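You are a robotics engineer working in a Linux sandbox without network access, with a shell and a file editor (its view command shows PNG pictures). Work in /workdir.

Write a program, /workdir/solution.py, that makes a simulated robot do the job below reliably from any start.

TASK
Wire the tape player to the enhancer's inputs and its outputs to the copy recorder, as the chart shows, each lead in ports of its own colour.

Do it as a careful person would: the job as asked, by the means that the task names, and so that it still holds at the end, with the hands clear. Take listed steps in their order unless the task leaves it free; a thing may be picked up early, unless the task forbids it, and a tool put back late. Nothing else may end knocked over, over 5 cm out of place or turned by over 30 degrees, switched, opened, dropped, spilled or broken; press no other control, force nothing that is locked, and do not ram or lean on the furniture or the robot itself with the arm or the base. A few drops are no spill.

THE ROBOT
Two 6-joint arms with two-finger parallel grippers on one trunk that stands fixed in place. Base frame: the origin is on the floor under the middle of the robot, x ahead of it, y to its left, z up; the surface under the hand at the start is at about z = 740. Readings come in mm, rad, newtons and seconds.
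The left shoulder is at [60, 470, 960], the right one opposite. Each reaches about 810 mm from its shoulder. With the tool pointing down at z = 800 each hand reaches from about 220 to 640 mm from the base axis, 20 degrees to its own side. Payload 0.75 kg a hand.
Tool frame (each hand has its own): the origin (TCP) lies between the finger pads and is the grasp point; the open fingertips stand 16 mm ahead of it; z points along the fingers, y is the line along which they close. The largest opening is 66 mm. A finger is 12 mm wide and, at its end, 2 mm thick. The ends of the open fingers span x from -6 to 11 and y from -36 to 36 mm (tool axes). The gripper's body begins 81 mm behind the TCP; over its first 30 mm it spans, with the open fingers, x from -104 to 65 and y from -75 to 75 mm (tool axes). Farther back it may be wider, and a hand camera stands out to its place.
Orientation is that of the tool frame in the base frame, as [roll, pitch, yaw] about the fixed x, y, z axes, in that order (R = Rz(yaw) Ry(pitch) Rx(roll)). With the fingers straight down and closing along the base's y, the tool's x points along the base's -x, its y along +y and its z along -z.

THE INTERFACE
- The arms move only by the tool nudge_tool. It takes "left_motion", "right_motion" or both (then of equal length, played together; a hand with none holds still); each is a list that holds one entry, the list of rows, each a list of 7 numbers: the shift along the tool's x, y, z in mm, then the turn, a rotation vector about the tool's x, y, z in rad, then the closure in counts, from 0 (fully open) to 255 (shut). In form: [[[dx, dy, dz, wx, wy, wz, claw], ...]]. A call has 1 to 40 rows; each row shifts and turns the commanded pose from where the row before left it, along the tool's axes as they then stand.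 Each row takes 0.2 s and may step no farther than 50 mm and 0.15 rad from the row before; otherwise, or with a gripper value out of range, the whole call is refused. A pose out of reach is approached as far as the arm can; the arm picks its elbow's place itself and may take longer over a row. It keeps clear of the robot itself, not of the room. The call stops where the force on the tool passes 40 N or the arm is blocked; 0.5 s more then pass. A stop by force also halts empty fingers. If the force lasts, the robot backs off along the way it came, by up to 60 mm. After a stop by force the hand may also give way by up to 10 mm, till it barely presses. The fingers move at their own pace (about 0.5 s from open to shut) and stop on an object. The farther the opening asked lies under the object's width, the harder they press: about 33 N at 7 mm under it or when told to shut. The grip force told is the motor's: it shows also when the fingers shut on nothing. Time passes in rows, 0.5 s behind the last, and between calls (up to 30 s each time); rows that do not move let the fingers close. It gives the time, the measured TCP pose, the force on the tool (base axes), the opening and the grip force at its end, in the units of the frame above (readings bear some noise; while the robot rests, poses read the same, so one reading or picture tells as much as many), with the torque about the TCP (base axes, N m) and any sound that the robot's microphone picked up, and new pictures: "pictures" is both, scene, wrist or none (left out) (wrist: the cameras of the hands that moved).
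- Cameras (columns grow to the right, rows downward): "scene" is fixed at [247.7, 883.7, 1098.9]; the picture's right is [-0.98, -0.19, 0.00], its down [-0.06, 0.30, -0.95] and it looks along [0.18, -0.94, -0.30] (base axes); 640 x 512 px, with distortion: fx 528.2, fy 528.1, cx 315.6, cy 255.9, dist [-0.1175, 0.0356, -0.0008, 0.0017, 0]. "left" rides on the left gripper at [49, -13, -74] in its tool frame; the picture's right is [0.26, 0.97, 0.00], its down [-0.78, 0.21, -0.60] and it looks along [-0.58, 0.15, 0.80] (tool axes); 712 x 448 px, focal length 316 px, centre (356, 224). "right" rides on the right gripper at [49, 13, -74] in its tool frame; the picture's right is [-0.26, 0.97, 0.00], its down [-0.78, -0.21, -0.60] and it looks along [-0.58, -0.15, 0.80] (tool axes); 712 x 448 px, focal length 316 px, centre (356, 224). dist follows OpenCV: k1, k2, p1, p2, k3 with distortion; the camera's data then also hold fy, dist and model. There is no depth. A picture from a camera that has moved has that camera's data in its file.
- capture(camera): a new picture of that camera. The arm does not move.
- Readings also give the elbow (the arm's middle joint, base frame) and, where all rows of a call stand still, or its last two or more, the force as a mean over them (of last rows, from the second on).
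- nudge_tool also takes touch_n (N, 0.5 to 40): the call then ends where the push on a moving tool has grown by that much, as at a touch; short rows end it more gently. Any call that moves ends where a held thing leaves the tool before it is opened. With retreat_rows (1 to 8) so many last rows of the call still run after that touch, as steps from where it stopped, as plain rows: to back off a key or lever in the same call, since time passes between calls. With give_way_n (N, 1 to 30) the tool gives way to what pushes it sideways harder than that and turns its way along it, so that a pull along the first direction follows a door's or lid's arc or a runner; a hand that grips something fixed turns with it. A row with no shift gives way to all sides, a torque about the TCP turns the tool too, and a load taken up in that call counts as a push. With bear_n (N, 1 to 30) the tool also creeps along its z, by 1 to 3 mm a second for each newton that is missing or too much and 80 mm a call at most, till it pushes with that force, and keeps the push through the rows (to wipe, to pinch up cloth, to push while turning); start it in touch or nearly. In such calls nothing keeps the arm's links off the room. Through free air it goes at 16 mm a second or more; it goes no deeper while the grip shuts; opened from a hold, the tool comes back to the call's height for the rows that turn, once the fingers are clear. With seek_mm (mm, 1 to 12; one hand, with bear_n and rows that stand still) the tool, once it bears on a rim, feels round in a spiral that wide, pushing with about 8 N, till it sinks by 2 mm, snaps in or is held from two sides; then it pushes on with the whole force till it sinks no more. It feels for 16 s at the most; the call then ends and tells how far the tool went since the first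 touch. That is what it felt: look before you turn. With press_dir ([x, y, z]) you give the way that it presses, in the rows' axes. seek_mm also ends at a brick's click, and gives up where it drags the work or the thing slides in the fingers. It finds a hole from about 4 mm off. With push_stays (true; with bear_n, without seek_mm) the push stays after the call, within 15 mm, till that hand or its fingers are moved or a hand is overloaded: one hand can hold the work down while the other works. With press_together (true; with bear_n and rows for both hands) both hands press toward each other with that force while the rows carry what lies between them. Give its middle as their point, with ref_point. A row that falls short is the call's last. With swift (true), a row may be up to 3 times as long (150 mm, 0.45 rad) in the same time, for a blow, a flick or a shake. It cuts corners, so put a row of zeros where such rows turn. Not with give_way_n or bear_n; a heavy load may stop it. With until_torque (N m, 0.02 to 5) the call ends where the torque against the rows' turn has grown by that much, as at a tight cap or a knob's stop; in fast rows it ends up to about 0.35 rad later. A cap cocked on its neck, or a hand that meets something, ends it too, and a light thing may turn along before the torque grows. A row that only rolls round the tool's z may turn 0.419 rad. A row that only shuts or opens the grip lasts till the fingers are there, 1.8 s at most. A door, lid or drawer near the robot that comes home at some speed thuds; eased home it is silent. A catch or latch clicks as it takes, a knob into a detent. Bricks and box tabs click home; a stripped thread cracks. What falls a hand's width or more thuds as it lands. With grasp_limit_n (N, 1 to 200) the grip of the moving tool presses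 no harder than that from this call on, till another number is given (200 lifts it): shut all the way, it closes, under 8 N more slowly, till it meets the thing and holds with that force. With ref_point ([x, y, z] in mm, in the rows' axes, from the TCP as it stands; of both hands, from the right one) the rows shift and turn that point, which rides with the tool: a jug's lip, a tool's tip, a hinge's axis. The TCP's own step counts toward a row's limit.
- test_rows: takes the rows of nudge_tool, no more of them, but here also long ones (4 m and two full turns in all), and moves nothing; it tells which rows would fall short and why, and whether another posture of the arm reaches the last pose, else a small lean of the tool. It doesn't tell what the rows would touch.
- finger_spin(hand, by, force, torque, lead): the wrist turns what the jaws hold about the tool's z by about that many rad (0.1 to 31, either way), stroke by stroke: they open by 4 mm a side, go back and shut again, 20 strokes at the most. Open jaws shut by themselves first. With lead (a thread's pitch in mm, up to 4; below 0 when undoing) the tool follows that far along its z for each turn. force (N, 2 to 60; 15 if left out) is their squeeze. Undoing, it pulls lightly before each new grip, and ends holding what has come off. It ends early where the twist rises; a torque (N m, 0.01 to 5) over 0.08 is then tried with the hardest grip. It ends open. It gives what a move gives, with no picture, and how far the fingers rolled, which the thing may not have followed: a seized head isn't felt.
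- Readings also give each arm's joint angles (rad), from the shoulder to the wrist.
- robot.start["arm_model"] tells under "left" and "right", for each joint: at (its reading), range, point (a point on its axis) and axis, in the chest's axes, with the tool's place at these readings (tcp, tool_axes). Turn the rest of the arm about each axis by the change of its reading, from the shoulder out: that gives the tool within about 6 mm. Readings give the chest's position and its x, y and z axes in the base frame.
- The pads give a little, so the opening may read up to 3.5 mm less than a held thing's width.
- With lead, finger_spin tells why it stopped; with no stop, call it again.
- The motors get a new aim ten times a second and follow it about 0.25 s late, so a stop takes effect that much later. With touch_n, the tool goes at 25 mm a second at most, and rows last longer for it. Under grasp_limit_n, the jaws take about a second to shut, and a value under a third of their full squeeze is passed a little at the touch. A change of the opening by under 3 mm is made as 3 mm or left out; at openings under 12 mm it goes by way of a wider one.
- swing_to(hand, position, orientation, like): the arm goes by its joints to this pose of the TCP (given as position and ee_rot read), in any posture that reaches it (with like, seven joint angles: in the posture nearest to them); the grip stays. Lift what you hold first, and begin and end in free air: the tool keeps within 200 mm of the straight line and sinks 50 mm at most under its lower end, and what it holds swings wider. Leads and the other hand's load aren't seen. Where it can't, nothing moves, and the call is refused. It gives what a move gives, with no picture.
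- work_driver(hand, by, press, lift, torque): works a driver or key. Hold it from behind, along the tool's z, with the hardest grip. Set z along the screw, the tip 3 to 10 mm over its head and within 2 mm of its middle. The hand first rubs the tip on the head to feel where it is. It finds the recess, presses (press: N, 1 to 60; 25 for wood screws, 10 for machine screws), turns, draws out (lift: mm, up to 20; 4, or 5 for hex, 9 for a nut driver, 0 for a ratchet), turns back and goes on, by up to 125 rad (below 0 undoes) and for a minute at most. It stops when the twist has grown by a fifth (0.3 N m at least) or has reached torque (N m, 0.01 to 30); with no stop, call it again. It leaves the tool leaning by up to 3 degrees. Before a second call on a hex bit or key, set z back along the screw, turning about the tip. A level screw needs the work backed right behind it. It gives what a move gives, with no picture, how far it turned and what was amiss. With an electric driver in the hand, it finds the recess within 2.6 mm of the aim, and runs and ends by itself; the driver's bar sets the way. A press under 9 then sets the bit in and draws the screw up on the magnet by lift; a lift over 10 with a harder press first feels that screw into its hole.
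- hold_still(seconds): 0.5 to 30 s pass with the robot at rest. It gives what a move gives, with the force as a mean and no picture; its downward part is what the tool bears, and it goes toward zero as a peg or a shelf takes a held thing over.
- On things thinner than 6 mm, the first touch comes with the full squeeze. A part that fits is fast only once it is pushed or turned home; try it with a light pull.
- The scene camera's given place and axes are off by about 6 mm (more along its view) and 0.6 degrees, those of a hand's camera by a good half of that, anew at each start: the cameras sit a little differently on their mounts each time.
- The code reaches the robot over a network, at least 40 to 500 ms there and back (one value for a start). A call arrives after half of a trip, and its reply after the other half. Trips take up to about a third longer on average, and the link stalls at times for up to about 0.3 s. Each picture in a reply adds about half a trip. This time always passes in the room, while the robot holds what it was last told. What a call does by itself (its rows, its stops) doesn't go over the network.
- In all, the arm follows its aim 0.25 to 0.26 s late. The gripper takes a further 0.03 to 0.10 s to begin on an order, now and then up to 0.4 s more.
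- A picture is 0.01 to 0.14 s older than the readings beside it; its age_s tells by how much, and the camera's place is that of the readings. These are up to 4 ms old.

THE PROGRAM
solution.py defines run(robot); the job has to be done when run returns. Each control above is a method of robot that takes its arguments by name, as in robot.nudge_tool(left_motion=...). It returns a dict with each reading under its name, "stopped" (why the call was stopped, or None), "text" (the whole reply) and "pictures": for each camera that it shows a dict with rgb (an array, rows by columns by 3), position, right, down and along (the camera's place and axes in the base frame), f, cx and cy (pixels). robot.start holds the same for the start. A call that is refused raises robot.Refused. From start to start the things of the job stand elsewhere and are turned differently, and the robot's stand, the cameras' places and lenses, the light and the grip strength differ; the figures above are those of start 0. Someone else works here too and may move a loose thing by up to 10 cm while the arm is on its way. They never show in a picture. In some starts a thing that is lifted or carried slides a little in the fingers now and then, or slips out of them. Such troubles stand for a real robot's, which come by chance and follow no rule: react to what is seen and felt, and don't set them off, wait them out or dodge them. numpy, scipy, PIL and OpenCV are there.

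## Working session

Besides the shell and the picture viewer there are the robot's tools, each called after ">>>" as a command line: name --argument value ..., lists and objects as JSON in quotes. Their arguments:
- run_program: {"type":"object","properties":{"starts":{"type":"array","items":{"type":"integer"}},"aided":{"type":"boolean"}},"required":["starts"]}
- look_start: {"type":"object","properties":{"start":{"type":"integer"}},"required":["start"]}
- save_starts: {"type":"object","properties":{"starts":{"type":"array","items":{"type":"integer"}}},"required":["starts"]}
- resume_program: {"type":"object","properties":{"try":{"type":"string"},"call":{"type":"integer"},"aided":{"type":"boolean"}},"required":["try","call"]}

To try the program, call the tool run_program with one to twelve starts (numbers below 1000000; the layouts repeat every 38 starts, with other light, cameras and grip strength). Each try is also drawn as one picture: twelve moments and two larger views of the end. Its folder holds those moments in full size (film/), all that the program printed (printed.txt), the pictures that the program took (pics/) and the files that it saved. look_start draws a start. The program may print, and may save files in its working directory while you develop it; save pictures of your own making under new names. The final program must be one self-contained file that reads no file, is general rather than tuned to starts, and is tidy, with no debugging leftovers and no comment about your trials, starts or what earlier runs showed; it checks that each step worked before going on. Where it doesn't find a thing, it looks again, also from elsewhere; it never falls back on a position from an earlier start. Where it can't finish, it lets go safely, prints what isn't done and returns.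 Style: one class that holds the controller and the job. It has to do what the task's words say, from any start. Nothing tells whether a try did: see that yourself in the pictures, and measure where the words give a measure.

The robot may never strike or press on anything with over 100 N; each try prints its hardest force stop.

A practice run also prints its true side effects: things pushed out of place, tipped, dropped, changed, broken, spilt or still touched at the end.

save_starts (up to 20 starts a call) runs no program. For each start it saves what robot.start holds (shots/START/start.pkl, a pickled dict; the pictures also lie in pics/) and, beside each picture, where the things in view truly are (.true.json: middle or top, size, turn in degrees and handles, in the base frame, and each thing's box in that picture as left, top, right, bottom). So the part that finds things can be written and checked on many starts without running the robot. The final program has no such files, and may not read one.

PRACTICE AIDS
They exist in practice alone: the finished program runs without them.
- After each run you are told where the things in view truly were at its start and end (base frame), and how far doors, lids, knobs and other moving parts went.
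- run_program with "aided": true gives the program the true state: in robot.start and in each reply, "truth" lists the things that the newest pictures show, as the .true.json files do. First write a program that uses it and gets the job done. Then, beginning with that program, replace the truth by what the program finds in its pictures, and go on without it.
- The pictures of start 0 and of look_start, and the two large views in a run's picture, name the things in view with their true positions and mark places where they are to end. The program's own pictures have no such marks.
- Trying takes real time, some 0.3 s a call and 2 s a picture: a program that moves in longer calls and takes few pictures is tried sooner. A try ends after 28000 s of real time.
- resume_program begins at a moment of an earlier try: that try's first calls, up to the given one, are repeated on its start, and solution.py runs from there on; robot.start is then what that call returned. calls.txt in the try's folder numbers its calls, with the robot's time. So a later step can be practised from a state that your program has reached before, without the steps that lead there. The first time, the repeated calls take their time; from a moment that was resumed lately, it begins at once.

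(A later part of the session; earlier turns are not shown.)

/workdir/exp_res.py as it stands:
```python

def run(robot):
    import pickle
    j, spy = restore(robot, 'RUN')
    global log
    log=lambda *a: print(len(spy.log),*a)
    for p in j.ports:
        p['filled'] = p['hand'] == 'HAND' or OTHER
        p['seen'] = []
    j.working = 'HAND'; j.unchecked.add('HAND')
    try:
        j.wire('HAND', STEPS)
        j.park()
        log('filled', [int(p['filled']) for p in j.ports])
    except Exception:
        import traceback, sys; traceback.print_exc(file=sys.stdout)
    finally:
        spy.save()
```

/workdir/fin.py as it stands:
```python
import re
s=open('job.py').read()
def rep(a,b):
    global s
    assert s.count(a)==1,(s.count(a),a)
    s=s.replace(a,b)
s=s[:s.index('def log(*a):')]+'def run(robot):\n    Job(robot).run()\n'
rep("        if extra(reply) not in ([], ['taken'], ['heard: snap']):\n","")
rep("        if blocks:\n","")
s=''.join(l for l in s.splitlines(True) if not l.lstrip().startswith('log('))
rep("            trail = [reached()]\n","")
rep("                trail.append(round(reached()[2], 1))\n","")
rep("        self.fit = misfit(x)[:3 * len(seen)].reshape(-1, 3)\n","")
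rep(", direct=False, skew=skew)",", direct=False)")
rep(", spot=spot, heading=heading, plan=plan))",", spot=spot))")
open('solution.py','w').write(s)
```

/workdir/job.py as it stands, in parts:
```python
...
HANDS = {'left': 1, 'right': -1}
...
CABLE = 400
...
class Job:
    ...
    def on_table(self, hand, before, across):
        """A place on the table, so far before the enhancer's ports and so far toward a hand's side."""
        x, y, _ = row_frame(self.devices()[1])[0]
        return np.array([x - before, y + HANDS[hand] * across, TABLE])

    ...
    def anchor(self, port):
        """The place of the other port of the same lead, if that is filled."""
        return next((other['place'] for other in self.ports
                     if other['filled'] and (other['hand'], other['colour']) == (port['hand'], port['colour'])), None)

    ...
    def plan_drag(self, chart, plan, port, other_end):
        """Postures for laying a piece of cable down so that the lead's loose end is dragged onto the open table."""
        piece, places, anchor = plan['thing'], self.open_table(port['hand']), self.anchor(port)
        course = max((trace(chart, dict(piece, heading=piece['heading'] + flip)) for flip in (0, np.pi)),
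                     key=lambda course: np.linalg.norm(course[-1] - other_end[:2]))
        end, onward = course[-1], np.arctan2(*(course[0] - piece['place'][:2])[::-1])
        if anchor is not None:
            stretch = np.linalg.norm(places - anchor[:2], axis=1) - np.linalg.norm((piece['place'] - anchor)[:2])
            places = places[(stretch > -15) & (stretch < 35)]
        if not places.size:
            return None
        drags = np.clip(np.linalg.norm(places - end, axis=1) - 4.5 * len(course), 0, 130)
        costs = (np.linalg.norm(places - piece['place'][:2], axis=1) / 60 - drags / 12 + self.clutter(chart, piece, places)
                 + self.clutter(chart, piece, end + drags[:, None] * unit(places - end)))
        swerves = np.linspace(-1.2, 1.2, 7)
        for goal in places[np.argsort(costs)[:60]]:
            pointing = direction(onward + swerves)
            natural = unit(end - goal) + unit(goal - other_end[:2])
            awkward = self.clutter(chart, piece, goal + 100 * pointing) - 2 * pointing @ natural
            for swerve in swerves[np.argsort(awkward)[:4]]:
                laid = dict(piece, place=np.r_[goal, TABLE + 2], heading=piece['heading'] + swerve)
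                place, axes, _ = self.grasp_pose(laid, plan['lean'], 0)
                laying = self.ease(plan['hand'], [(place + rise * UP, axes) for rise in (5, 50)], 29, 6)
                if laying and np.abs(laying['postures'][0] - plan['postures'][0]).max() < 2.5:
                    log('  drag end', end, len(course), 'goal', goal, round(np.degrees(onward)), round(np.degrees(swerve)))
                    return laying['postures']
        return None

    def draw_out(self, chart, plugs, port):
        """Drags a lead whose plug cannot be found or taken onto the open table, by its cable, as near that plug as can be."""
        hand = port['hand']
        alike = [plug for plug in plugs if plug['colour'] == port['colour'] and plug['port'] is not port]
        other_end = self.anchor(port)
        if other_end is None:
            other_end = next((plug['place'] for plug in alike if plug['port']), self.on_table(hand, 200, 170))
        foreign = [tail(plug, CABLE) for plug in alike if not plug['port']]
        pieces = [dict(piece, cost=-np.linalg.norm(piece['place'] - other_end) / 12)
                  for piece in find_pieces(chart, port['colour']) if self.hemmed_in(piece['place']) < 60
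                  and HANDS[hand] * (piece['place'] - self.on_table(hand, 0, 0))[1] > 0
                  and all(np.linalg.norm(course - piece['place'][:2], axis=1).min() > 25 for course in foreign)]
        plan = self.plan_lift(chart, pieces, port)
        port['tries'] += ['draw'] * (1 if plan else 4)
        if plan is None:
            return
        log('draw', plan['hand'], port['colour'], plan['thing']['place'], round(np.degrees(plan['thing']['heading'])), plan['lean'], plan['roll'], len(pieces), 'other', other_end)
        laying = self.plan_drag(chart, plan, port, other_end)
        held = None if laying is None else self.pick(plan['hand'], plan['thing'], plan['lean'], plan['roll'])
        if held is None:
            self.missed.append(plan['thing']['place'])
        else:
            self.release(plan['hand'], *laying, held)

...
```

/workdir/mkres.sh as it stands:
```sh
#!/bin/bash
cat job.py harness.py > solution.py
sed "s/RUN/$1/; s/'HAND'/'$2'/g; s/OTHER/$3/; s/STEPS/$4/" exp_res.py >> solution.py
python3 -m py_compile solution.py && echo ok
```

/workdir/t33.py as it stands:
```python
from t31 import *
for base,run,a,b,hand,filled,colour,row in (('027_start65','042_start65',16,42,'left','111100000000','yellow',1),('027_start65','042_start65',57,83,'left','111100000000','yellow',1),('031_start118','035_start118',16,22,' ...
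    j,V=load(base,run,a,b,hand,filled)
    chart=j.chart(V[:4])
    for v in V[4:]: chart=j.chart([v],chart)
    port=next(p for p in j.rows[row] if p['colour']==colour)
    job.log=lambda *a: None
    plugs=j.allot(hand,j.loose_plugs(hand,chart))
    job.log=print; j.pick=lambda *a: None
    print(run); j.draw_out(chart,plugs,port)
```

>>> resume_program --try "030_start118" --call 276

```text
start 118: the program ran to its end; ended at 711 s after 86 calls; force stops 0; side effects: none; picture: runs/044_start118/film.png
truly, at the start (base frame, mm): red lead middle [244.0, 311.0, 742.0]; red plug middle [256.0, 484.0, 746.0], turned 161.0 degrees; red plug middle [217.0, 138.0, 746.0], turned 162.0 degrees; yellow lead middle [307.0, 254.0, 742.0]; yellow plug middle [316.0, 427.0, 746.0], turned 159.0 degrees; yellow plug middle [282.0, 80.0, 746.0], turned 164.0 degrees; white lead middle [416.0, 305.0, 742.0]; white plug middle [416.0, 478.0, 746.0], turned 159.0 degrees; white plug middle [398.0, 131.0, 746.0], turned 169.0 degrees; white lead middle [213.0, -218.0, 742.0]; red lead middle [281.0, -167.0, 743.0]; red plug middle [284.0, 6.0, 746.0], turned 13.0 degrees; red plug middle [250.0, -336.0, 746.0], turned -11.0 degrees; yellow lead middle [369.0, -191.0, 742.0]; yellow plug middle [362.0, -16.0, 746.0], turned 14.0 degrees; yellow plug middle [363.0, -364.0, 746.0], turned 9.0 degrees
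truly, at the end (base frame, mm): red lead middle [453.0, 148.0, 828.0]; red plug middle [430.0, 262.0, 790.0], turned 87.0 degrees; red plug middle [483.0, 40.0, 801.0], turned -176.0 degrees; yellow lead middle [429.0, 218.0, 806.0]; yellow plug middle [434.0, 352.0, 790.0], turned 87.0 degrees; yellow plug middle [483.0, 85.0, 801.0], turned -180.0 degrees; white lead middle [439.0, 211.0, 813.0]; white plug middle [432.0, 307.0, 790.0], turned 87.0 degrees; white plug middle [483.0, 130.0, 801.0], turned -176.0 degrees; red lead middle [281.0, -167.0, 743.0]; red plug middle [284.0, 6.0, 746.0], turned 13.0 degrees; yellow lead middle [369.0, -191.0, 742.0]; yellow plug middle [362.0, -16.0, 746.0], turned 14.0 degrees; tape player middle [553.0, 302.0, 792.0], turned -93.0 degrees; copy recorder middle [548.0, -278.0, 792.0], turned -89.0 degrees
```

```bash
cd /workdir && grep -E ' (draw|drag|plan|push|filled|!|spot|shut)' runs/044_*/out.txt | cut -c1-200; ./mkres.sh 027_start65 left False 5
```

```text
22 draw left red [227. 253. 742.] 200 15 0 80 other [446.8 259.8 790.1]
22   drag end [191.7  94.9] 36 goal [385.  464.5] -160 0
31   shut [1.2, -0.3, 6.3] width 2.6
46 plan left red enh [279.4 350.3 746.5] 10.7 behind 0 37 0 direct
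54   shut [-3.1, -0.1, 2.5] width 11.6
69   push [array([-1.2, -0.6,  3. ]), 3.4, 5.9, 9.1, 10.5, 10.8, 14.8] [-1.5 -0.4 14.8] 16 [0.0, 1.0, 16.3] ['heard: snap']
85 filled [1, 1, 1, 1, 1, 1, 0, 0, 0, 0, 0, 0]
ok
```

>>> resume_program --try "027_start65" --call 341

```text
start 65: the program ran to its end; ended at 1140 s after 213 calls; force stops 0; side effects: none; picture: runs/045_start65/film.png
truly, at the start (base frame, mm): red lead middle [238.0, 270.0, 742.0]; red plug middle [218.0, 442.0, 746.0], turned 170.0 degrees; red plug middle [245.0, 95.0, 746.0], turned 173.0 degrees; yellow lead middle [234.0, 222.0, 745.0]; yellow plug middle [263.0, 389.0, 747.0], turned 178.0 degrees; white lead middle [382.0, 278.0, 742.0]; white plug middle [348.0, 448.0, 746.0], turned 171.0 degrees; white plug middle [400.0, 104.0, 746.0], turned -180.0 degrees; white lead middle [231.0, -241.0, 742.0]; white plug middle [255.0, -68.0, 746.0], turned 1.0 degrees; white plug middle [193.0, -410.0, 746.0], turned 2.0 degrees; red lead middle [287.0, -249.0, 742.0]; red plug middle [314.0, -76.0, 746.0], turned 1.0 degrees; red plug middle [248.0, -418.0, 746.0], turned 1.0 degrees; yellow lead middle [387.0, -224.0, 742.0]; yellow plug middle [367.0, -50.0, 746.0], turned 19.0 degrees
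truly, at the end (base frame, mm): red lead middle [294.0, 337.0, 765.0]; red plug middle [402.0, 329.0, 790.0], turned 74.0 degrees; red plug middle [225.0, 209.0, 746.0], turned 173.0 degrees; yellow lead middle [355.0, 254.0, 777.0]; yellow plug middle [429.0, 415.0, 790.0], turned 74.0 degrees; yellow plug middle [346.0, 88.0, 750.0], turned -149.0 degrees; white lead middle [414.0, 250.0, 814.0]; white plug middle [417.0, 372.0, 790.0], turned 70.0 degrees; white plug middle [488.0, 123.0, 801.0], turned 177.0 degrees; white lead middle [231.0, -241.0, 742.0]; white plug middle [255.0, -68.0, 746.0], turned 1.0 degrees; red lead middle [287.0, -249.0, 742.0]; red plug middle [314.0, -76.0, 746.0], turned 1.0 degrees; red plug middle [248.0, -418.0, 746.0], turned 1.0 degrees; yellow lead middle [387.0, -224.0, 742.0]; yellow plug middle [367.0, -50.0, 746.0], turned 19.0 degrees
```

```bash
cd /workdir && grep -E ' (draw|drag|plan|push|filled|!|spot|shut|plugs)' runs/045_*/out.txt | cut -c1-220; ls runs/045_start65
```

```text
22 plugs 36 r(216,141,273;74,279;0.00) w(261,-73,80;79,-230;0.00) y(375,-56,93;76,-209;0.00) w(196,-413,261;79,-254;0.00) r(251,-419,265;81,-267;0.00)
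24 plugs 37 r(216,141,273;75,279;0.00) w(261,-73,80;79,-230;0.00) y(375,-56,93;76,-209;0.00) w(196,-413,261;79,-254;0.00) r(251,-419,265;81,-267;0.00)
26 plugs 38 r(216,141,273;75,279;0.00) y(375,-54,95;77,-209;0.00) w(261,-73,80;79,-232;0.00) w(196,-413,261;80,-253;0.00) r(251,-419,265;81,-267;0.00)
28 plugs 39 r(216,141,273;69,279;0.00) y(375,-54,95;77,-209;0.00) w(261,-73,80;79,-232;0.00) w(196,-413,261;80,-253;0.00) r(251,-419,265;81,-267;0.00)
30 plugs 40 r(216,141,273;69,279;0.00) y(375,-54,95;77,-209;0.00) w(261,-73,80;79,-232;0.00) w(196,-413,261;80,-253;0.00) r(251,-419,265;81,-267;0.00)
32 plugs 41 r(216,141,273;69,279;0.00) w(263,-71,78;79,-232;0.00) y(375,-54,95;81,-213;0.00) w(196,-413,261;80,-256;0.00) r(251,-419,265;81,-266;0.00) r(321,-80,76;81,-234;0.00) y(398,-401,278;81,-249;0.00)
34 plugs 42 r(216,141,273;69,279;0.00) w(263,-71,78;79,-232;0.00) y(375,-54,95;81,-213;0.00) w(196,-413,261;80,-256;0.00) r(251,-419,265;81,-266;0.00) y(398,-401,278;81,-249;0.00) r(321,-80,75;81,-234;0.00)
36 plugs 43 w(263,-71,78;79,-232;0.00) r(217,140,273;70,280;0.00) y(375,-54,95;81,-213;0.00) w(196,-413,261;80,-256;0.00) r(251,-419,265;81,-266;0.00) y(398,-401,278;81,-249;0.00) r(321,-80,75;81,-234;0.00)
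38 plugs 44 w(263,-71,78;79,-232;0.00) r(217,140,273;70,280;0.00) y(375,-54,95;81,-213;0.00) w(196,-413,261;80,-256;0.00) r(251,-419,265;81,-266;0.00) y(398,-401,278;81,-249;0.00) r(321,-80,75;81,-234;0.00)
40 plugs 45 w(263,-71,78;79,-232;0.00) r(217,140,273;78,280;0.00) y(375,-54,95;81,-213;0.00) w(196,-413,261;80,-256;0.00) r(251,-419,265;81,-266;0.00) y(398,-401,278;81,-249;0.00) r(321,-80,75;81,-234;0.00)
42 plugs 46 w(263,-71,78;79,-232;0.00) r(217,140,273;78,280;0.00) y(375,-54,96;81,-211;0.00) w(196,-413,261;80,-256;0.00) r(251,-419,265;81,-266;0.00) y(398,-401,278;81,-249;0.00) r(321,-80,75;81,-234;0.00)
42 draw left yellow [279. 285. 742.] 20 -15 0 60 other [450.3 351.5 790.5]
42   drag end [192.6 328.6] 28 goal [355.  166.4] -160 46
50   shut [-0.5, 0.2, 7.6] width 0.0
62 plugs 52 r(216,140,273;76,282;0.00) w(195,-409,263;79,-250;0.00) y(374,-54,93;76,-207;0.00) w(259,-71,79;78,-227;0.00) r(249,-415,265;81,-261;0.00) r(319,-79,78;81,-236;0.00)
64 plugs 53 r(216,140,273;77,282;0.00) w(195,-409,263;79,-250;0.00) y(374,-54,93;76,-207;0.00) w(259,-71,79;78,-227;0.00) r(249,-415,265;81,-261;0.00) r(319,-79,78;81,-236;0.00)
66 plugs 54 r(216,140,273;77,282;0.00) y(374,-53,94;76,-207;0.00) w(195,-409,263;80,-251;0.00) w(259,-71,79;79,-228;0.00) r(249,-415,265;81,-259;0.00) r(319,-79,78;81,-234;0.00)
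68 plugs 55 r(216,140,273;71,282;0.00) y(374,-53,94;76,-207;0.00) w(195,-409,263;80,-251;0.00) w(259,-71,79;79,-228;0.00) r(249,-415,265;81,-259;0.00) r(319,-79,78;81,-234;0.00)
70 plugs 56 r(216,140,273;71,282;0.00) y(374,-53,94;76,-207;0.00) w(195,-409,263;80,-251;0.00) w(259,-71,79;79,-228;0.00) r(249,-415,265;81,-259;0.00) r(319,-79,78;81,-234;0.00)
72 plugs 57 w(262,-71,78;79,-230;0.00) r(216,140,273;71,282;0.00) y(374,-53,94;81,-210;0.00) w(195,-409,263;79,-251;0.00) r(249,-415,265;81,-261;0.00) r(320,-79,76;81,-233;0.00) y(398,-400,278;81,-247;0.00)
74 plugs 58 w(262,-71,78;79,-230;0.00) r(216,140,273;71,282;0.00) y(374,-53,94;81,-210;0.00) w(195,-409,263;79,-251;0.00) r(249,-415,265;81,-261;0.00) r(321,-79,74;81,-234;0.00) y(398,-400,278;81,-247;0.00)
76 plugs 59 w(262,-71,78;79,-230;0.00) y(374,-53,94;81,-210;0.00) r(216,141,273;70,278;0.00) w(195,-409,263;79,-251;0.00) r(249,-415,265;81,-261;0.00) r(321,-79,74;81,-234;0.00) y(398,-400,278;81,-247;0.00)
78 plugs 60 w(262,-71,78;79,-230;0.00) y(374,-53,94;81,-210;0.00) r(216,141,273;70,278;0.00) w(195,-409,263;79,-251;0.00) r(249,-415,265;81,-261;0.00) r(321,-79,74;81,-234;0.00) y(398,-400,278;81,-247;0.00)
80 plugs 61 w(262,-71,78;79,-230;0.00) y(374,-53,94;81,-210;0.00) r(216,141,273;79,279;0.00) w(195,-409,263;79,-251;0.00) r(249,-415,265;81,-261;0.00) r(321,-79,74;81,-234;0.00) y(398,-400,278;81,-247;0.00)
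82 plugs 62 w(262,-71,78;79,-230;0.00) y(374,-54,95;81,-211;0.00) r(216,141,273;79,279;0.00) w(195,-409,263;79,-251;0.00) r(249,-415,265;81,-261;0.00) r(321,-79,74;81,-234;0.00) y(398,-400,278;81,-247;0.00)
82 draw left yellow [301. 301. 742.] 190 15 0 68 other [450.3 351.5 790.5]
82   drag end [191.5 344.4] 34 goal [370.  181.4] -170 23
94 plugs 68 r(217,140,273;75,282;0.00) w(196,-412,261;79,-251;0.00) w(260,-73,79;78,-233;0.00) y(374,-55,93;74,-209;0.00) r(319,-81,80;81,-234;0.00) r(250,-418,265;81,-263;0.00)
96 plugs 69 r(217,140,273;76,282;0.00) w(196,-412,261;79,-251;0.00) w(260,-73,79;78,-233;0.00) y(374,-55,93;74,-209;0.00) r(319,-81,80;81,-234;0.00) r(250,-418,265;81,-263;0.00)
98 plugs 70 r(217,140,273;76,282;0.00) y(374,-54,96;76,-209;0.00) w(196,-412,261;80,-254;0.00) w(260,-73,79;79,-233;0.00) r(319,-81,80;81,-235;0.00) r(250,-418,265;81,-263;0.00)
100 plugs 71 r(217,140,273;70,282;0.00) y(374,-54,96;76,-209;0.00) w(196,-412,261;80,-254;0.00) w(260,-73,79;79,-233;0.00) r(319,-81,80;81,-235;0.00) r(250,-418,265;81,-263;0.00)
102 plugs 72 r(217,140,273;70,282;0.00) y(374,-54,96;76,-209;0.00) w(196,-412,261;80,-254;0.00) w(260,-73,79;79,-233;0.00) r(319,-81,80;81,-235;0.00) r(250,-418,265;81,-263;0.00)
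104 plugs 73 w(262,-70,78;79,-231;0.00) r(217,140,273;70,282;0.00) y(374,-54,96;81,-211;0.00) w(196,-412,261;80,-254;0.00) r(250,-418,265;81,-262;0.00) r(320,-78,76;81,-233;0.00) y(397,-397,279;81,-246;0.00)
106 plugs 74 w(262,-70,78;79,-231;0.00) r(217,140,273;70,282;0.00) y(374,-54,96;81,-211;0.00) w(196,-412,261;80,-254;0.00) r(321,-78,75;81,-233;0.00) r(250,-418,265;81,-262;0.00) y(397,-397,279;81,-246;0.00)
108 plugs 75 w(262,-70,78;79,-231;0.00) r(217,140,273;70,282;0.00) y(374,-54,96;81,-211;0.00) w(196,-412,261;80,-254;0.00) r(321,-78,75;81,-233;0.00) r(250,-418,265;81,-262;0.00) y(397,-397,279;81,-246;0.00)
110 plugs 76 w(262,-70,78;79,-231;0.00) y(374,-54,96;81,-211;0.00) r(217,140,273;70,282;0.00) w(196,-412,261;80,-254;0.00) r(321,-78,75;81,-233;0.00) r(250,-418,265;81,-262;0.00) y(397,-397,279;81,-246;0.00)
112 plugs 77 w(262,-70,78;79,-231;0.00) y(374,-54,96;81,-211;0.00) r(217,140,273;79,282;0.00) w(196,-412,261;80,-254;0.00) r(321,-78,75;81,-233;0.00) r(250,-418,265;81,-262;0.00) y(397,-397,279;81,-246;0.00)
114 plugs 78 w(262,-70,78;79,-231;0.00) y(374,-54,96;81,-210;0.00) r(217,140,273;79,282;0.00) w(196,-412,261;80,-254;0.00) r(321,-78,75;81,-233;0.00) r(250,-418,265;81,-262;0.00) y(397,-397,279;81,-246;0.00)
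114 draw left yellow [347. 275. 742.] 240 -15 0 70 other [450.3 351.5 790.5]
114   drag end [323. 252.] 7 goal [325.  421.4] -120 0
122   shut [-2.2, 0.7, 10.1] width 1.1
137 plugs 84 r(225,214,253;77,363;0.00) w(435,366,339;42,270;0.00) r(418,318,343;78,345;0.00) w(196,-409,262;79,-249;0.00) w(260,-72,79;78,-230;0.00) y(373,-54,93;73,-208;0.00) r(250,-415,264;81,-262;0.00) r(318,-80,81;8
139 plugs 85 r(225,214,253;79,363;0.00) w(196,-409,262;79,-249;0.00) w(260,-72,79;78,-230;0.00) y(373,-54,93;73,-208;0.00) r(250,-415,264;81,-262;0.00) r(318,-80,81;81,-236;0.00) w(440,370,338;35,288;0.00)
141 plugs 86 r(225,214,253;79,363;0.00) y(373,-54,95;75,-206;0.00) w(196,-409,262;80,-254;0.00) w(260,-72,79;78,-230;0.00) r(250,-415,264;81,-262;0.00) r(318,-80,81;81,-235;0.00) w(440,370,338;35,288;0.00)
143 plugs 87 r(225,214,253;79,363;0.00) y(373,-54,95;75,-206;0.00) w(196,-409,262;80,-254;0.00) w(260,-72,79;78,-230;0.00) w(440,370,337;71,281;0.09) r(250,-415,264;81,-262;0.00) r(318,-80,81;81,-235;0.00)
145 plugs 88 r(225,214,253;79,363;0.00) y(373,-54,95;75,-206;0.00) w(196,-409,262;80,-254;0.00) w(260,-72,79;78,-230;0.00) w(440,370,337;72,284;0.11) r(250,-415,264;81,-262;0.00) r(318,-80,81;81,-235;0.00)
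147 plugs 89 w(262,-70,78;78,-231;0.00) r(225,214,253;79,363;0.00) y(373,-54,95;81,-210;0.00) w(196,-409,262;79,-251;0.00) w(440,370,337;72,284;0.11) r(250,-415,264;81,-262;0.00) y(397,-398,279;81,-246;0.00)
149 plugs 90 w(262,-70,78;78,-231;0.00) r(225,214,253;79,363;0.00) y(373,-54,95;81,-210;0.00) w(196,-409,262;79,-251;0.00) w(440,370,337;58,284;0.11) r(250,-415,264;81,-262;0.00) y(397,-398,279;81,-246;0.00)
151 plugs 91 w(262,-70,78;78,-231;0.00) r(225,214,253;80,360;0.00) y(373,-54,95;81,-210;0.00) w(196,-409,262;79,-251;0.00) w(440,370,337;58,284;0.11) r(250,-415,264;81,-262;0.00) y(397,-398,279;81,-246;0.00)
153 plugs 92 w(262,-70,78;78,-231;0.00) r(226,214,253;80,357;0.00) y(373,-54,95;81,-210;0.00) w(196,-409,262;79,-251;0.00) w(440,370,337;58,284;0.11) r(250,-415,264;81,-262;0.00) y(397,-398,279;81,-246;0.00)
155 plugs 93 w(262,-70,78;78,-231;0.00) r(226,214,253;78,361;0.00) y(373,-54,95;81,-210;0.00) w(196,-409,262;79,-251;0.00) w(440,370,337;30,293;0.11) r(250,-415,264;81,-262;0.00) y(397,-398,279;81,-246;0.00)
157 plugs 94 w(262,-70,78;78,-231;0.00) r(226,214,253;78,361;0.00) y(374,-54,94;81,-212;0.00) w(196,-409,262;79,-251;0.00) w(440,370,337;30,293;0.11) r(250,-415,264;81,-262;0.00) y(397,-398,279;81,-246;0.00)
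157 draw left yellow [221. 331. 742.] 170 15 0 60 other [450.3 351.5 790.5]
157   drag end [196.4 335.3] 5 goal [340.  166.4] 170 69
165   shut [-2.2, 1.8, 14.0] width 0.0
177 plugs 100 r(226,213,253;78,363;0.00) w(435,367,339;41,270;0.00) w(196,-411,263;79,-252;0.00) r(418,318,342;79,343;0.00) w(260,-72,79;79,-229;0.00) y(373,-54,93;74,-208;0.00) r(250,-416,265;81,-262;0.00)
179 plugs 101 r(226,213,253;80,363;0.00) w(196,-411,263;79,-252;0.00) w(260,-72,79;79,-229;0.00) y(373,-54,93;74,-208;0.00) w(440,369,336;35,289;0.00) r(250,-416,265;81,-262;0.00)
181 plugs 102 r(226,213,253;80,363;0.00) y(373,-54,95;75,-207;0.00) w(196,-411,263;80,-253;0.00) w(260,-72,79;78,-232;0.00) w(440,369,336;35,289;0.00) r(250,-416,265;81,-262;0.00)
183 plugs 103 r(226,213,253;80,363;0.00) y(373,-54,95;75,-207;0.00) w(196,-411,263;80,-253;0.00) w(439,370,337;72,286;0.10) w(260,-72,79;78,-232;0.00) r(250,-416,265;81,-262;0.00)
185 plugs 104 r(226,213,253;80,363;0.00) y(373,-54,95;75,-207;0.00) w(196,-411,263;80,-253;0.00) w(440,370,337;72,285;0.11) w(260,-72,79;78,-232;0.00) r(250,-416,265;81,-262;0.00)
187 plugs 105 w(263,-71,78;79,-229;0.00) r(226,213,253;80,363;0.00) y(373,-54,95;81,-211;0.00) w(196,-411,263;79,-253;0.00) w(440,370,337;72,285;0.11) r(250,-416,265;81,-265;0.00) r(321,-79,76;81,-236;0.00) y(399,-400,27
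189 plugs 106 w(263,-71,78;79,-229;0.00) r(226,213,253;80,363;0.00) y(373,-54,95;81,-211;0.00) w(196,-411,263;79,-253;0.00) w(440,370,337;58,285;0.11) r(250,-416,265;81,-265;0.00) r(321,-79,75;81,-234;0.00) y(399,-400,27
191 plugs 107 w(263,-71,78;79,-229;0.00) r(226,213,253;80,360;0.00) y(373,-54,95;81,-211;0.00) w(196,-411,263;79,-253;0.00) w(440,370,337;58,284;0.09) r(250,-416,265;81,-265;0.00) r(321,-79,75;81,-234;0.00) y(399,-400,27
193 plugs 108 w(263,-71,78;79,-229;0.00) r(227,215,252;79,357;0.00) y(373,-54,95;81,-211;0.00) w(196,-411,263;79,-253;0.00) w(440,370,337;58,284;0.09) r(250,-416,265;81,-265;0.00) r(321,-79,75;81,-234;0.00) y(399,-400,27
195 plugs 109 w(263,-71,78;79,-229;0.00) r(227,215,252;77,361;0.00) y(373,-54,95;81,-211;0.00) w(196,-411,263;79,-253;0.00) w(440,370,337;30,292;0.09) r(250,-416,265;81,-265;0.00) r(321,-79,75;81,-234;0.00) y(399,-400,27
197 plugs 110 w(263,-71,78;79,-229;0.00) r(227,215,252;77,361;0.00) y(374,-54,94;81,-212;0.00) w(196,-411,263;79,-253;0.00) w(440,370,337;30,292;0.09) r(250,-416,265;81,-265;0.00) r(321,-79,75;81,-234;0.00) y(399,-400,27
197 draw left yellow [276. 331. 742.] 20 -15 0 62 other [450.3 351.5 790.5]
197   drag end [192.9 334.1] 17 goal [355.  166.4] -160 46
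206   shut [-5.7, 0.5, 11.0] width 2.9
212 filled [1, 1, 1, 1, 0, 0, 0, 0, 0, 0, 0, 0]
calls.txt
film
film.png
log.pkl
out.txt
pics
printed.txt
solution.py
```

View /workdir/runs/045_start65/film.png

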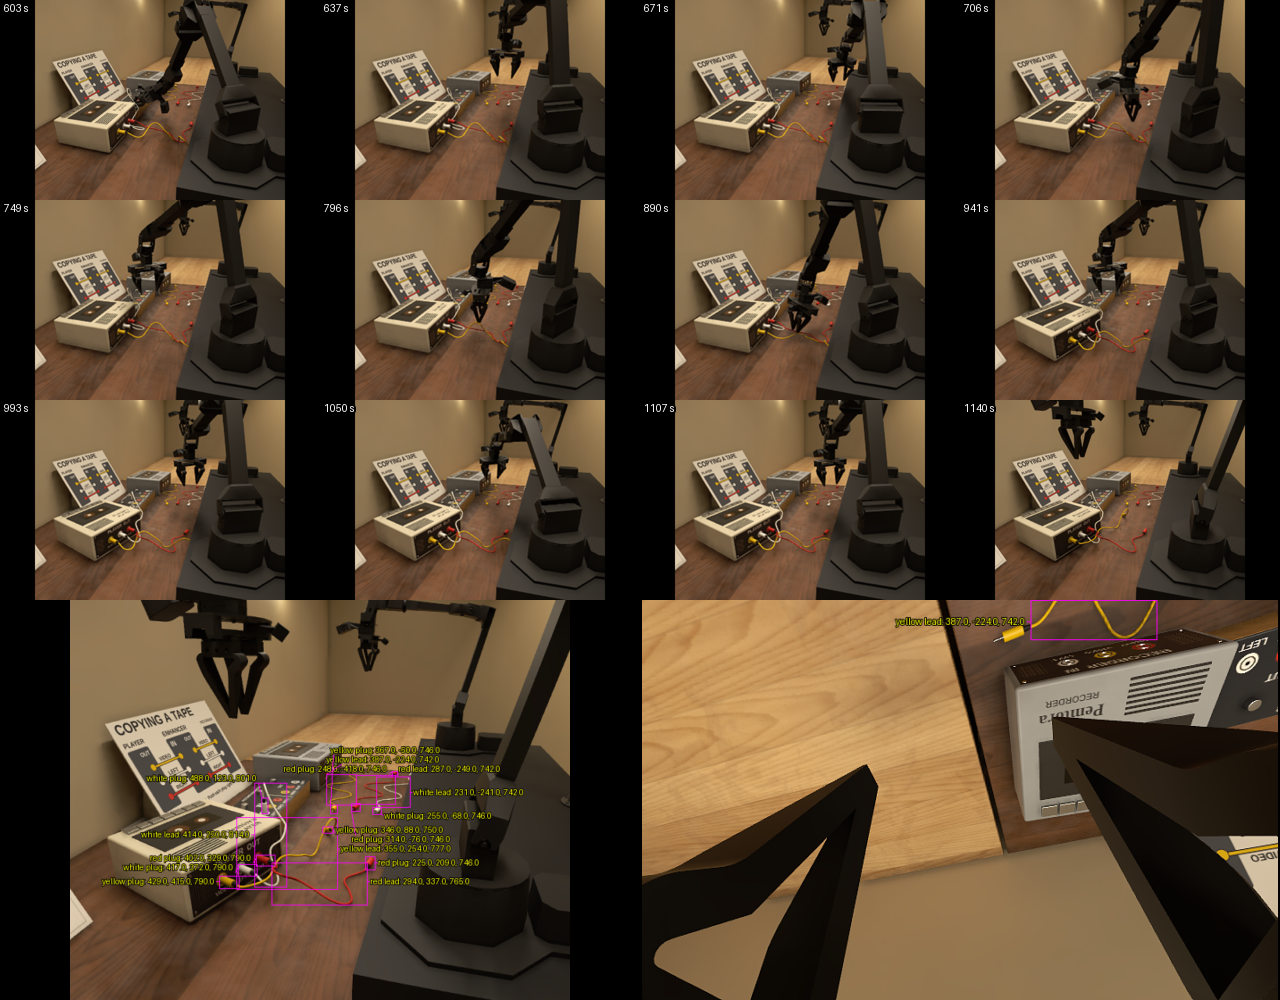

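```bash
cd /workdir && sed -n '/^114 draw/,/^13[0-2] /p' runs/045_*/out.txt | cut -c1-250; grep -nE '^ *(4[5-7][0-9])' runs/045_start65/calls.txt | head -30; ls runs/045_start65/film; cat p.sh | head -20
```

```text
114 draw left yellow [347. 275. 742.] 240 -15 0 70 other [450.3 351.5 790.5]
114   drag end [323. 252.] 7 goal [325.  421.4] -120 0
116  near cable 79 [(array([-22.,  -3.,   0.]), -20, -22), (array([-18.,   0.,   0.]), -20, -18), (array([-17.,  -1.,   0.]), -20, -19), (array([-12.,   7.,   0.]), -10, -14), (array([-7., 15.,  0.]), 0, -17)]
116   grasp 8.7 roll 0 skew 0 [ 0.8  0.4  2.2 -0.5  0.6 -1.1]
118    settle [ 0.2  1.2 -0.4]
119    settle [-0.5 -0.3 -0.1]
120   down 2.3 [-3.3, 0.1, 20.7]
122   shut [-2.2, 0.7, 10.1] width 1.1
129   check 80 1 [(1, 0), (0, 1), (0, 1)]
137 plugs 84 r(225,214,253;77,363;0.00) w(435,366,339;42,270;0.00) r(418,318,343;78,345;0.00) w(196,-409,262;79,-249;0.00) w(260,-72,79;78,-230;0.00) y(373,-54,93;73,-208;0.00) r(250,-415,264;81,-262;0.00) r(318,-80,81;81,-236;0.00)
139 plugs 85 r(225,214,253;79,363;0.00) w(196,-409,262;79,-249;0.00) w(260,-72,79;78,-230;0.00) y(373,-54,93;73,-208;0.00) r(250,-415,264;81,-262;0.00) r(318,-80,81;81,-236;0.00) w(440,370,338;35,288;0.00)
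141 plugs 86 r(225,214,253;79,363;0.00) y(373,-54,95;75,-206;0.00) w(196,-409,262;80,-254;0.00) w(260,-72,79;78,-230;0.00) r(250,-415,264;81,-262;0.00) r(318,-80,81;81,-235;0.00) w(440,370,338;35,288;0.00)
143 plugs 87 r(225,214,253;79,363;0.00) y(373,-54,95;75,-206;0.00) w(196,-409,262;80,-254;0.00) w(260,-72,79;78,-230;0.00) w(440,370,337;71,281;0.09) r(250,-415,264;81,-262;0.00) r(318,-80,81;81,-235;0.00)
145 plugs 88 r(225,214,253;79,363;0.00) y(373,-54,95;75,-206;0.00) w(196,-409,262;80,-254;0.00) w(260,-72,79;78,-230;0.00) w(440,370,337;72,284;0.11) r(250,-415,264;81,-262;0.00) r(318,-80,81;81,-235;0.00)
147 plugs 89 w(262,-70,78;78,-231;0.00) r(225,214,253;79,363;0.00) y(373,-54,95;81,-210;0.00) w(196,-409,262;79,-251;0.00) w(440,370,337;72,284;0.11) r(250,-415,264;81,-262;0.00) y(397,-398,279;81,-246;0.00)
149 plugs 90 w(262,-70,78;78,-231;0.00) r(225,214,253;79,363;0.00) y(373,-54,95;81,-210;0.00) w(196,-409,262;79,-251;0.00) w(440,370,337;58,284;0.11) r(250,-415,264;81,-262;0.00) y(397,-398,279;81,-246;0.00)
151 plugs 91 w(262,-70,78;78,-231;0.00) r(225,214,253;80,360;0.00) y(373,-54,95;81,-210;0.00) w(196,-409,262;79,-251;0.00) w(440,370,337;58,284;0.11) r(250,-415,264;81,-262;0.00) y(397,-398,279;81,-246;0.00)
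153 plugs 92 w(262,-70,78;78,-231;0.00) r(226,214,253;80,357;0.00) y(373,-54,95;81,-210;0.00) w(196,-409,262;79,-251;0.00) w(440,370,337;58,284;0.11) r(250,-415,264;81,-262;0.00) y(397,-398,279;81,-246;0.00)
155 plugs 93 w(262,-70,78;78,-231;0.00) r(226,214,253;78,361;0.00) y(373,-54,95;81,-210;0.00) w(196,-409,262;79,-251;0.00) w(440,370,337;30,293;0.11) r(250,-415,264;81,-262;0.00) y(397,-398,279;81,-246;0.00)
157 plugs 94 w(262,-70,78;78,-231;0.00) r(226,214,253;78,361;0.00) y(374,-54,94;81,-212;0.00) w(196,-409,262;79,-251;0.00) w(440,370,337;30,293;0.11) r(250,-415,264;81,-262;0.00) y(397,-398,279;81,-246;0.00)
157 draw left yellow [221. 331. 742.] 170 15 0 60 other [450.3 351.5 790.5]
157   drag end [196.4 335.3] 5 goal [340.  166.4] 170 69
159  near cable 95 [(array([-12.,   3.,   0.]), 0, -20), (array([-21.,   8.,   0.]), -10, -22), (array([-2.,  3.,  0.]), 0, -4), (array([-10.,   5.,   0.]), 0, -11), (array([4., 2., 0.]), 0, -4), (array([4., 4., 0.]), 0, -6), (array([22., -1.,  0.]),
159   grasp 8.4 roll 0 skew 0 [ 0.6  0.3  2.5  0.2  0.6 -2.9]
161    settle [1.5 0.5 0. ]
162    settle [-0.8  0.  -0.8]
163   down -0.3 [-0.3, 2.7, 22.6]
165   shut [-2.2, 1.8, 14.0] width 0.0
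169   check 96 1 [(1, 0), (0, 1), (0, 1)]
177 plugs 100 r(226,213,253;78,363;0.00) w(435,367,339;41,270;0.00) w(196,-411,263;79,-252;0.00) r(418,318,342;79,343;0.00) w(260,-72,79;79,-229;0.00) y(373,-54,93;74,-208;0.00) r(250,-416,265;81,-262;0.00)
179 plugs 101 r(226,213,253;80,363;0.00) w(196,-411,263;79,-252;0.00) w(260,-72,79;79,-229;0.00) y(373,-54,93;74,-208;0.00) w(440,369,336;35,289;0.00) r(250,-416,265;81,-262;0.00)
181 plugs 102 r(226,213,253;80,363;0.00) y(373,-54,95;75,-207;0.00) w(196,-411,263;80,-253;0.00) w(260,-72,79;78,-232;0.00) w(440,369,336;35,289;0.00) r(250,-416,265;81,-262;0.00)
183 plugs 103 r(226,213,253;80,363;0.00) y(373,-54,95;75,-207;0.00) w(196,-411,263;80,-253;0.00) w(439,370,337;72,286;0.10) w(260,-72,79;78,-232;0.00) r(250,-416,265;81,-262;0.00)
185 plugs 104 r(226,213,253;80,363;0.00) y(373,-54,95;75,-207;0.00) w(196,-411,263;80,-253;0.00) w(440,370,337;72,285;0.11) w(260,-72,79;78,-232;0.00) r(250,-416,265;81,-262;0.00)
187 plugs 105 w(263,-71,78;79,-229;0.00) r(226,213,253;80,363;0.00) y(373,-54,95;81,-211;0.00) w(196,-411,263;79,-253;0.00) w(440,370,337;72,285;0.11) r(250,-416,265;81,-265;0.00) r(321,-79,76;81,-236;0.00) y(399,-400,279;81,-246;0.00)
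189 plugs 106 w(263,-71,78;79,-229;0.00) r(226,213,253;80,363;0.00) y(373,-54,95;81,-211;0.00) w(196,-411,263;79,-253;0.00) w(440,370,337;58,285;0.11) r(250,-416,265;81,-265;0.00) r(321,-79,75;81,-234;0.00) y(399,-400,279;81,-246;0.00)
191 plugs 107 w(263,-71,78;79,-229;0.00) r(226,213,253;80,360;0.00) y(373,-54,95;81,-211;0.00) w(196,-411,263;79,-253;0.00) w(440,370,337;58,284;0.09) r(250,-416,265;81,-265;0.00) r(321,-79,75;81,-234;0.00) y(399,-400,279;81,-246;0.00)
193 plugs 108 w(263,-71,78;79,-229;0.00) r(227,215,252;79,357;0.00) y(373,-54,95;81,-211;0.00) w(196,-411,263;79,-253;0.00) w(440,370,337;58,284;0.09) r(250,-416,265;81,-265;0.00) r(321,-79,75;81,-234;0.00) y(399,-400,279;81,-246;0.00)
195 plugs 109 w(263,-71,78;79,-229;0.00) r(227,215,252;77,361;0.00) y(373,-54,95;81,-211;0.00) w(196,-411,263;79,-253;0.00) w(440,370,337;30,292;0.09) r(250,-416,265;81,-265;0.00) r(321,-79,75;81,-234;0.00) y(399,-400,279;81,-246;0.00)
197 plugs 110 w(263,-71,78;79,-229;0.00) r(227,215,252;77,361;0.00) y(374,-54,94;81,-212;0.00) w(196,-411,263;79,-253;0.00) w(440,370,337;30,292;0.09) r(250,-416,265;81,-265;0.00) r(321,-79,75;81,-234;0.00) y(399,-400,279;81,-246;0.00)
197 draw left yellow [276. 331. 742.] 20 -15 0 62 other [450.3 351.5 790.5]
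197   drag end [192.9 334.1] 17 goal [355.  166.4] -160 46
199  near cable 111 [(array([-4., -3.,  0.]), -20, -5), (array([9., 1., 0.]), 0, -9), (array([23.,  9.,  0.]), 0, -33)]
199   grasp 9.2 roll 0 skew 0 [0.5 0.4 2.3 0.2 0.7 0.3]
201    settle [2.4 0.3 1.6]
202    settle [-1.4  1.4 -0.4]
203    settle [-0.8 -0.3 -0.2]
204   down -0.1 [-9.4, 2.6, 15.5]
206   shut [-5.7, 0.5, 11.0] width 2.9
212 filled [1, 1, 1, 1, 0, 0, 0, 0, 0, 0, 0, 0]
450:450 858.1 s capture
451:451 864.8 s nudge_tool
452:452 864.8 s capture
453:453 869.8 s nudge_tool
454:454 869.9 s capture
455:455 876.4 s nudge_tool
456:456 876.5 s capture
457:457 886.2 s nudge_tool
458:458 886.3 s capture
459:459 888.5 s nudge_tool
460:460 890.1 s nudge_tool
461:461 891.7 s nudge_tool
462:462 893.2 s nudge_tool
463:463 894.0 s nudge_tool
464:464 895.2 s nudge_tool
465:465 897.0 s nudge_tool
466:466 899.3 s nudge_tool
467:467 901.3 s nudge_tool
468:468 902.5 s nudge_tool
469:469 904.1 s nudge_tool
470:470 908.4 s nudge_tool
471:471 908.5 s capture
472:472 910.7 s nudge_tool
473:473 910.8 s capture
474:474 913.8 s nudge_tool
475:475 913.9 s capture
476:476 916.4 s nudge_tool
477:477 916.5 s capture
478:478 918.5 s nudge_tool
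479:479 918.6 s capture
00_603s.png
01_637s.png
02_671s.png
03_706s.png
04_749s.png
05_796s.png
06_890s.png
07_941s.png
08_993s.png
09_1050s.png
10_1107s.png
11_1140s.png
#!/bin/bash
# run from to pattern
grep -v "settle" runs/$1/out.txt | awk -v a=$2 -v b=$3 '$1>=a && $1<=b' | grep -E "${4:-.}" | sed -E 's/array//g; s/ 746\.5//g; s/ +/ /g; s/(\.[0-9]{2})[0-9]+/\1/g' | cut -c1-${5:-170}
```

```bash
cd /workdir && python3 - <<'E'
s=open('job.py').read()
def rep(a,b):
    global s
    assert s.count(a)==1,(s.count(a),a)
    s=s.replace(a,b)
rep("places = places[(stretch > -15) & (stretch < 35)]","places = places[np.abs(stretch) < 20]")
rep("""        hand = port['hand']
        alike = [plug for plug in plugs if plug['colour'] == port['colour'] and plug['port'] is not port]
        other_end = self.anchor(port)
        if other_end is None:
""","""        hand, anchor = port['hand'], self.anchor(port)
        alike = [plug for plug in plugs if plug['colour'] == port['colour'] and plug['port'] is not port]
        other_end = anchor
        if anchor is None:
""")
rep("""                  and HANDS[hand] * (piece['place'] - self.on_table(hand, 0, 0))[1] > 0
""","""                  and HANDS[hand] * (piece['place'] - self.on_table(hand, 0, 0))[1] > 0
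                  and (anchor is None or np.linalg.norm(piece['place'] - anchor) > 0.42 * CABLE)
""")
open('job.py','w').write(s)
E
cp job.py old/job_v36.py; python3 t33.py 2>&1 | tail -30 | cut -c1-200; python3 fin.py && python3 -m py_compile solution.py && python3 lint.py | grep -v nodoc; awk 'length>126' solution.py; wc -l solution.py; grep -nE 'log\(|extra\(|open\(|pickle|truth' solution.py; cp solution.py old/final_v36.py
```

```text
042_start65
draw left yellow [284. 287. 742.] 20 -15 0 24 other [450.3 351.5 790.5]
  drag end [191.9 327.3] 29 goal [340.  466.4] -160 46
042_start65
draw left yellow [280. 289. 742.] 30 -15 0 32 other [450.3 351.5 790.5]
  drag end [194.2 334.2] 34 goal [355.  181.4] -150 46
035_start118
draw left red [230. 256. 742.] 190 15 0 48 other [446.8 259.8 790.1]
  drag end [192.8  94. ] 37 goal [370.  449.5] -170 23
034_start118
draw left red [224. 230. 742.] 180 15 0 22 other [446.8 259.8 790.1]
  drag end [192.6 217.8] 7 goal [310.  104.5] 180 69
038_start64
draw right red [ 252. -287.  742.] 0 -15 0 42 other [ 494.4 -293.8  789.7]
  drag end [ 196.1 -233.4] 16 goal [ 310. -424.] 180 -69
039_start83
draw right yellow [ 407. -177.  742.] 20 0 0 20 other [ 495.2 -346.3  789.7]
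  drag end [ 483.6 -181.5] 16 goal [ 295.  -281.3] 20 69
036_start81
draw left red [223. 304. 742.] 160 15 0 84 other [259.8  52.6 746.5]
  drag end [202.3 400.3] 22 goal [295.  169.5] 160 69
unused top ['run']
droop unused {'self'}
shift_to unused {'self'}
cluster unused {'self'}
grasp_pose unused {'self'}
seat_pose unused {'self'}

key/kw above; key/kw borderMode; key/kw camera; key/kw default; key/kw earlier; key/kw endpoint; key/kw error; key/kw initial; key/kw keepdims; key/kw key; key/kw least; key/kw like; key/kw margin; key/kw orientation; key/kw pace; key/kw return_index; key/kw sense; key/kw skews; 
1366 solution.py
682:            size = np.log(np.linalg.norm(local, axis=1) / distances) / 0.05
783:            logs = np.log(sample(image, pixels))
```

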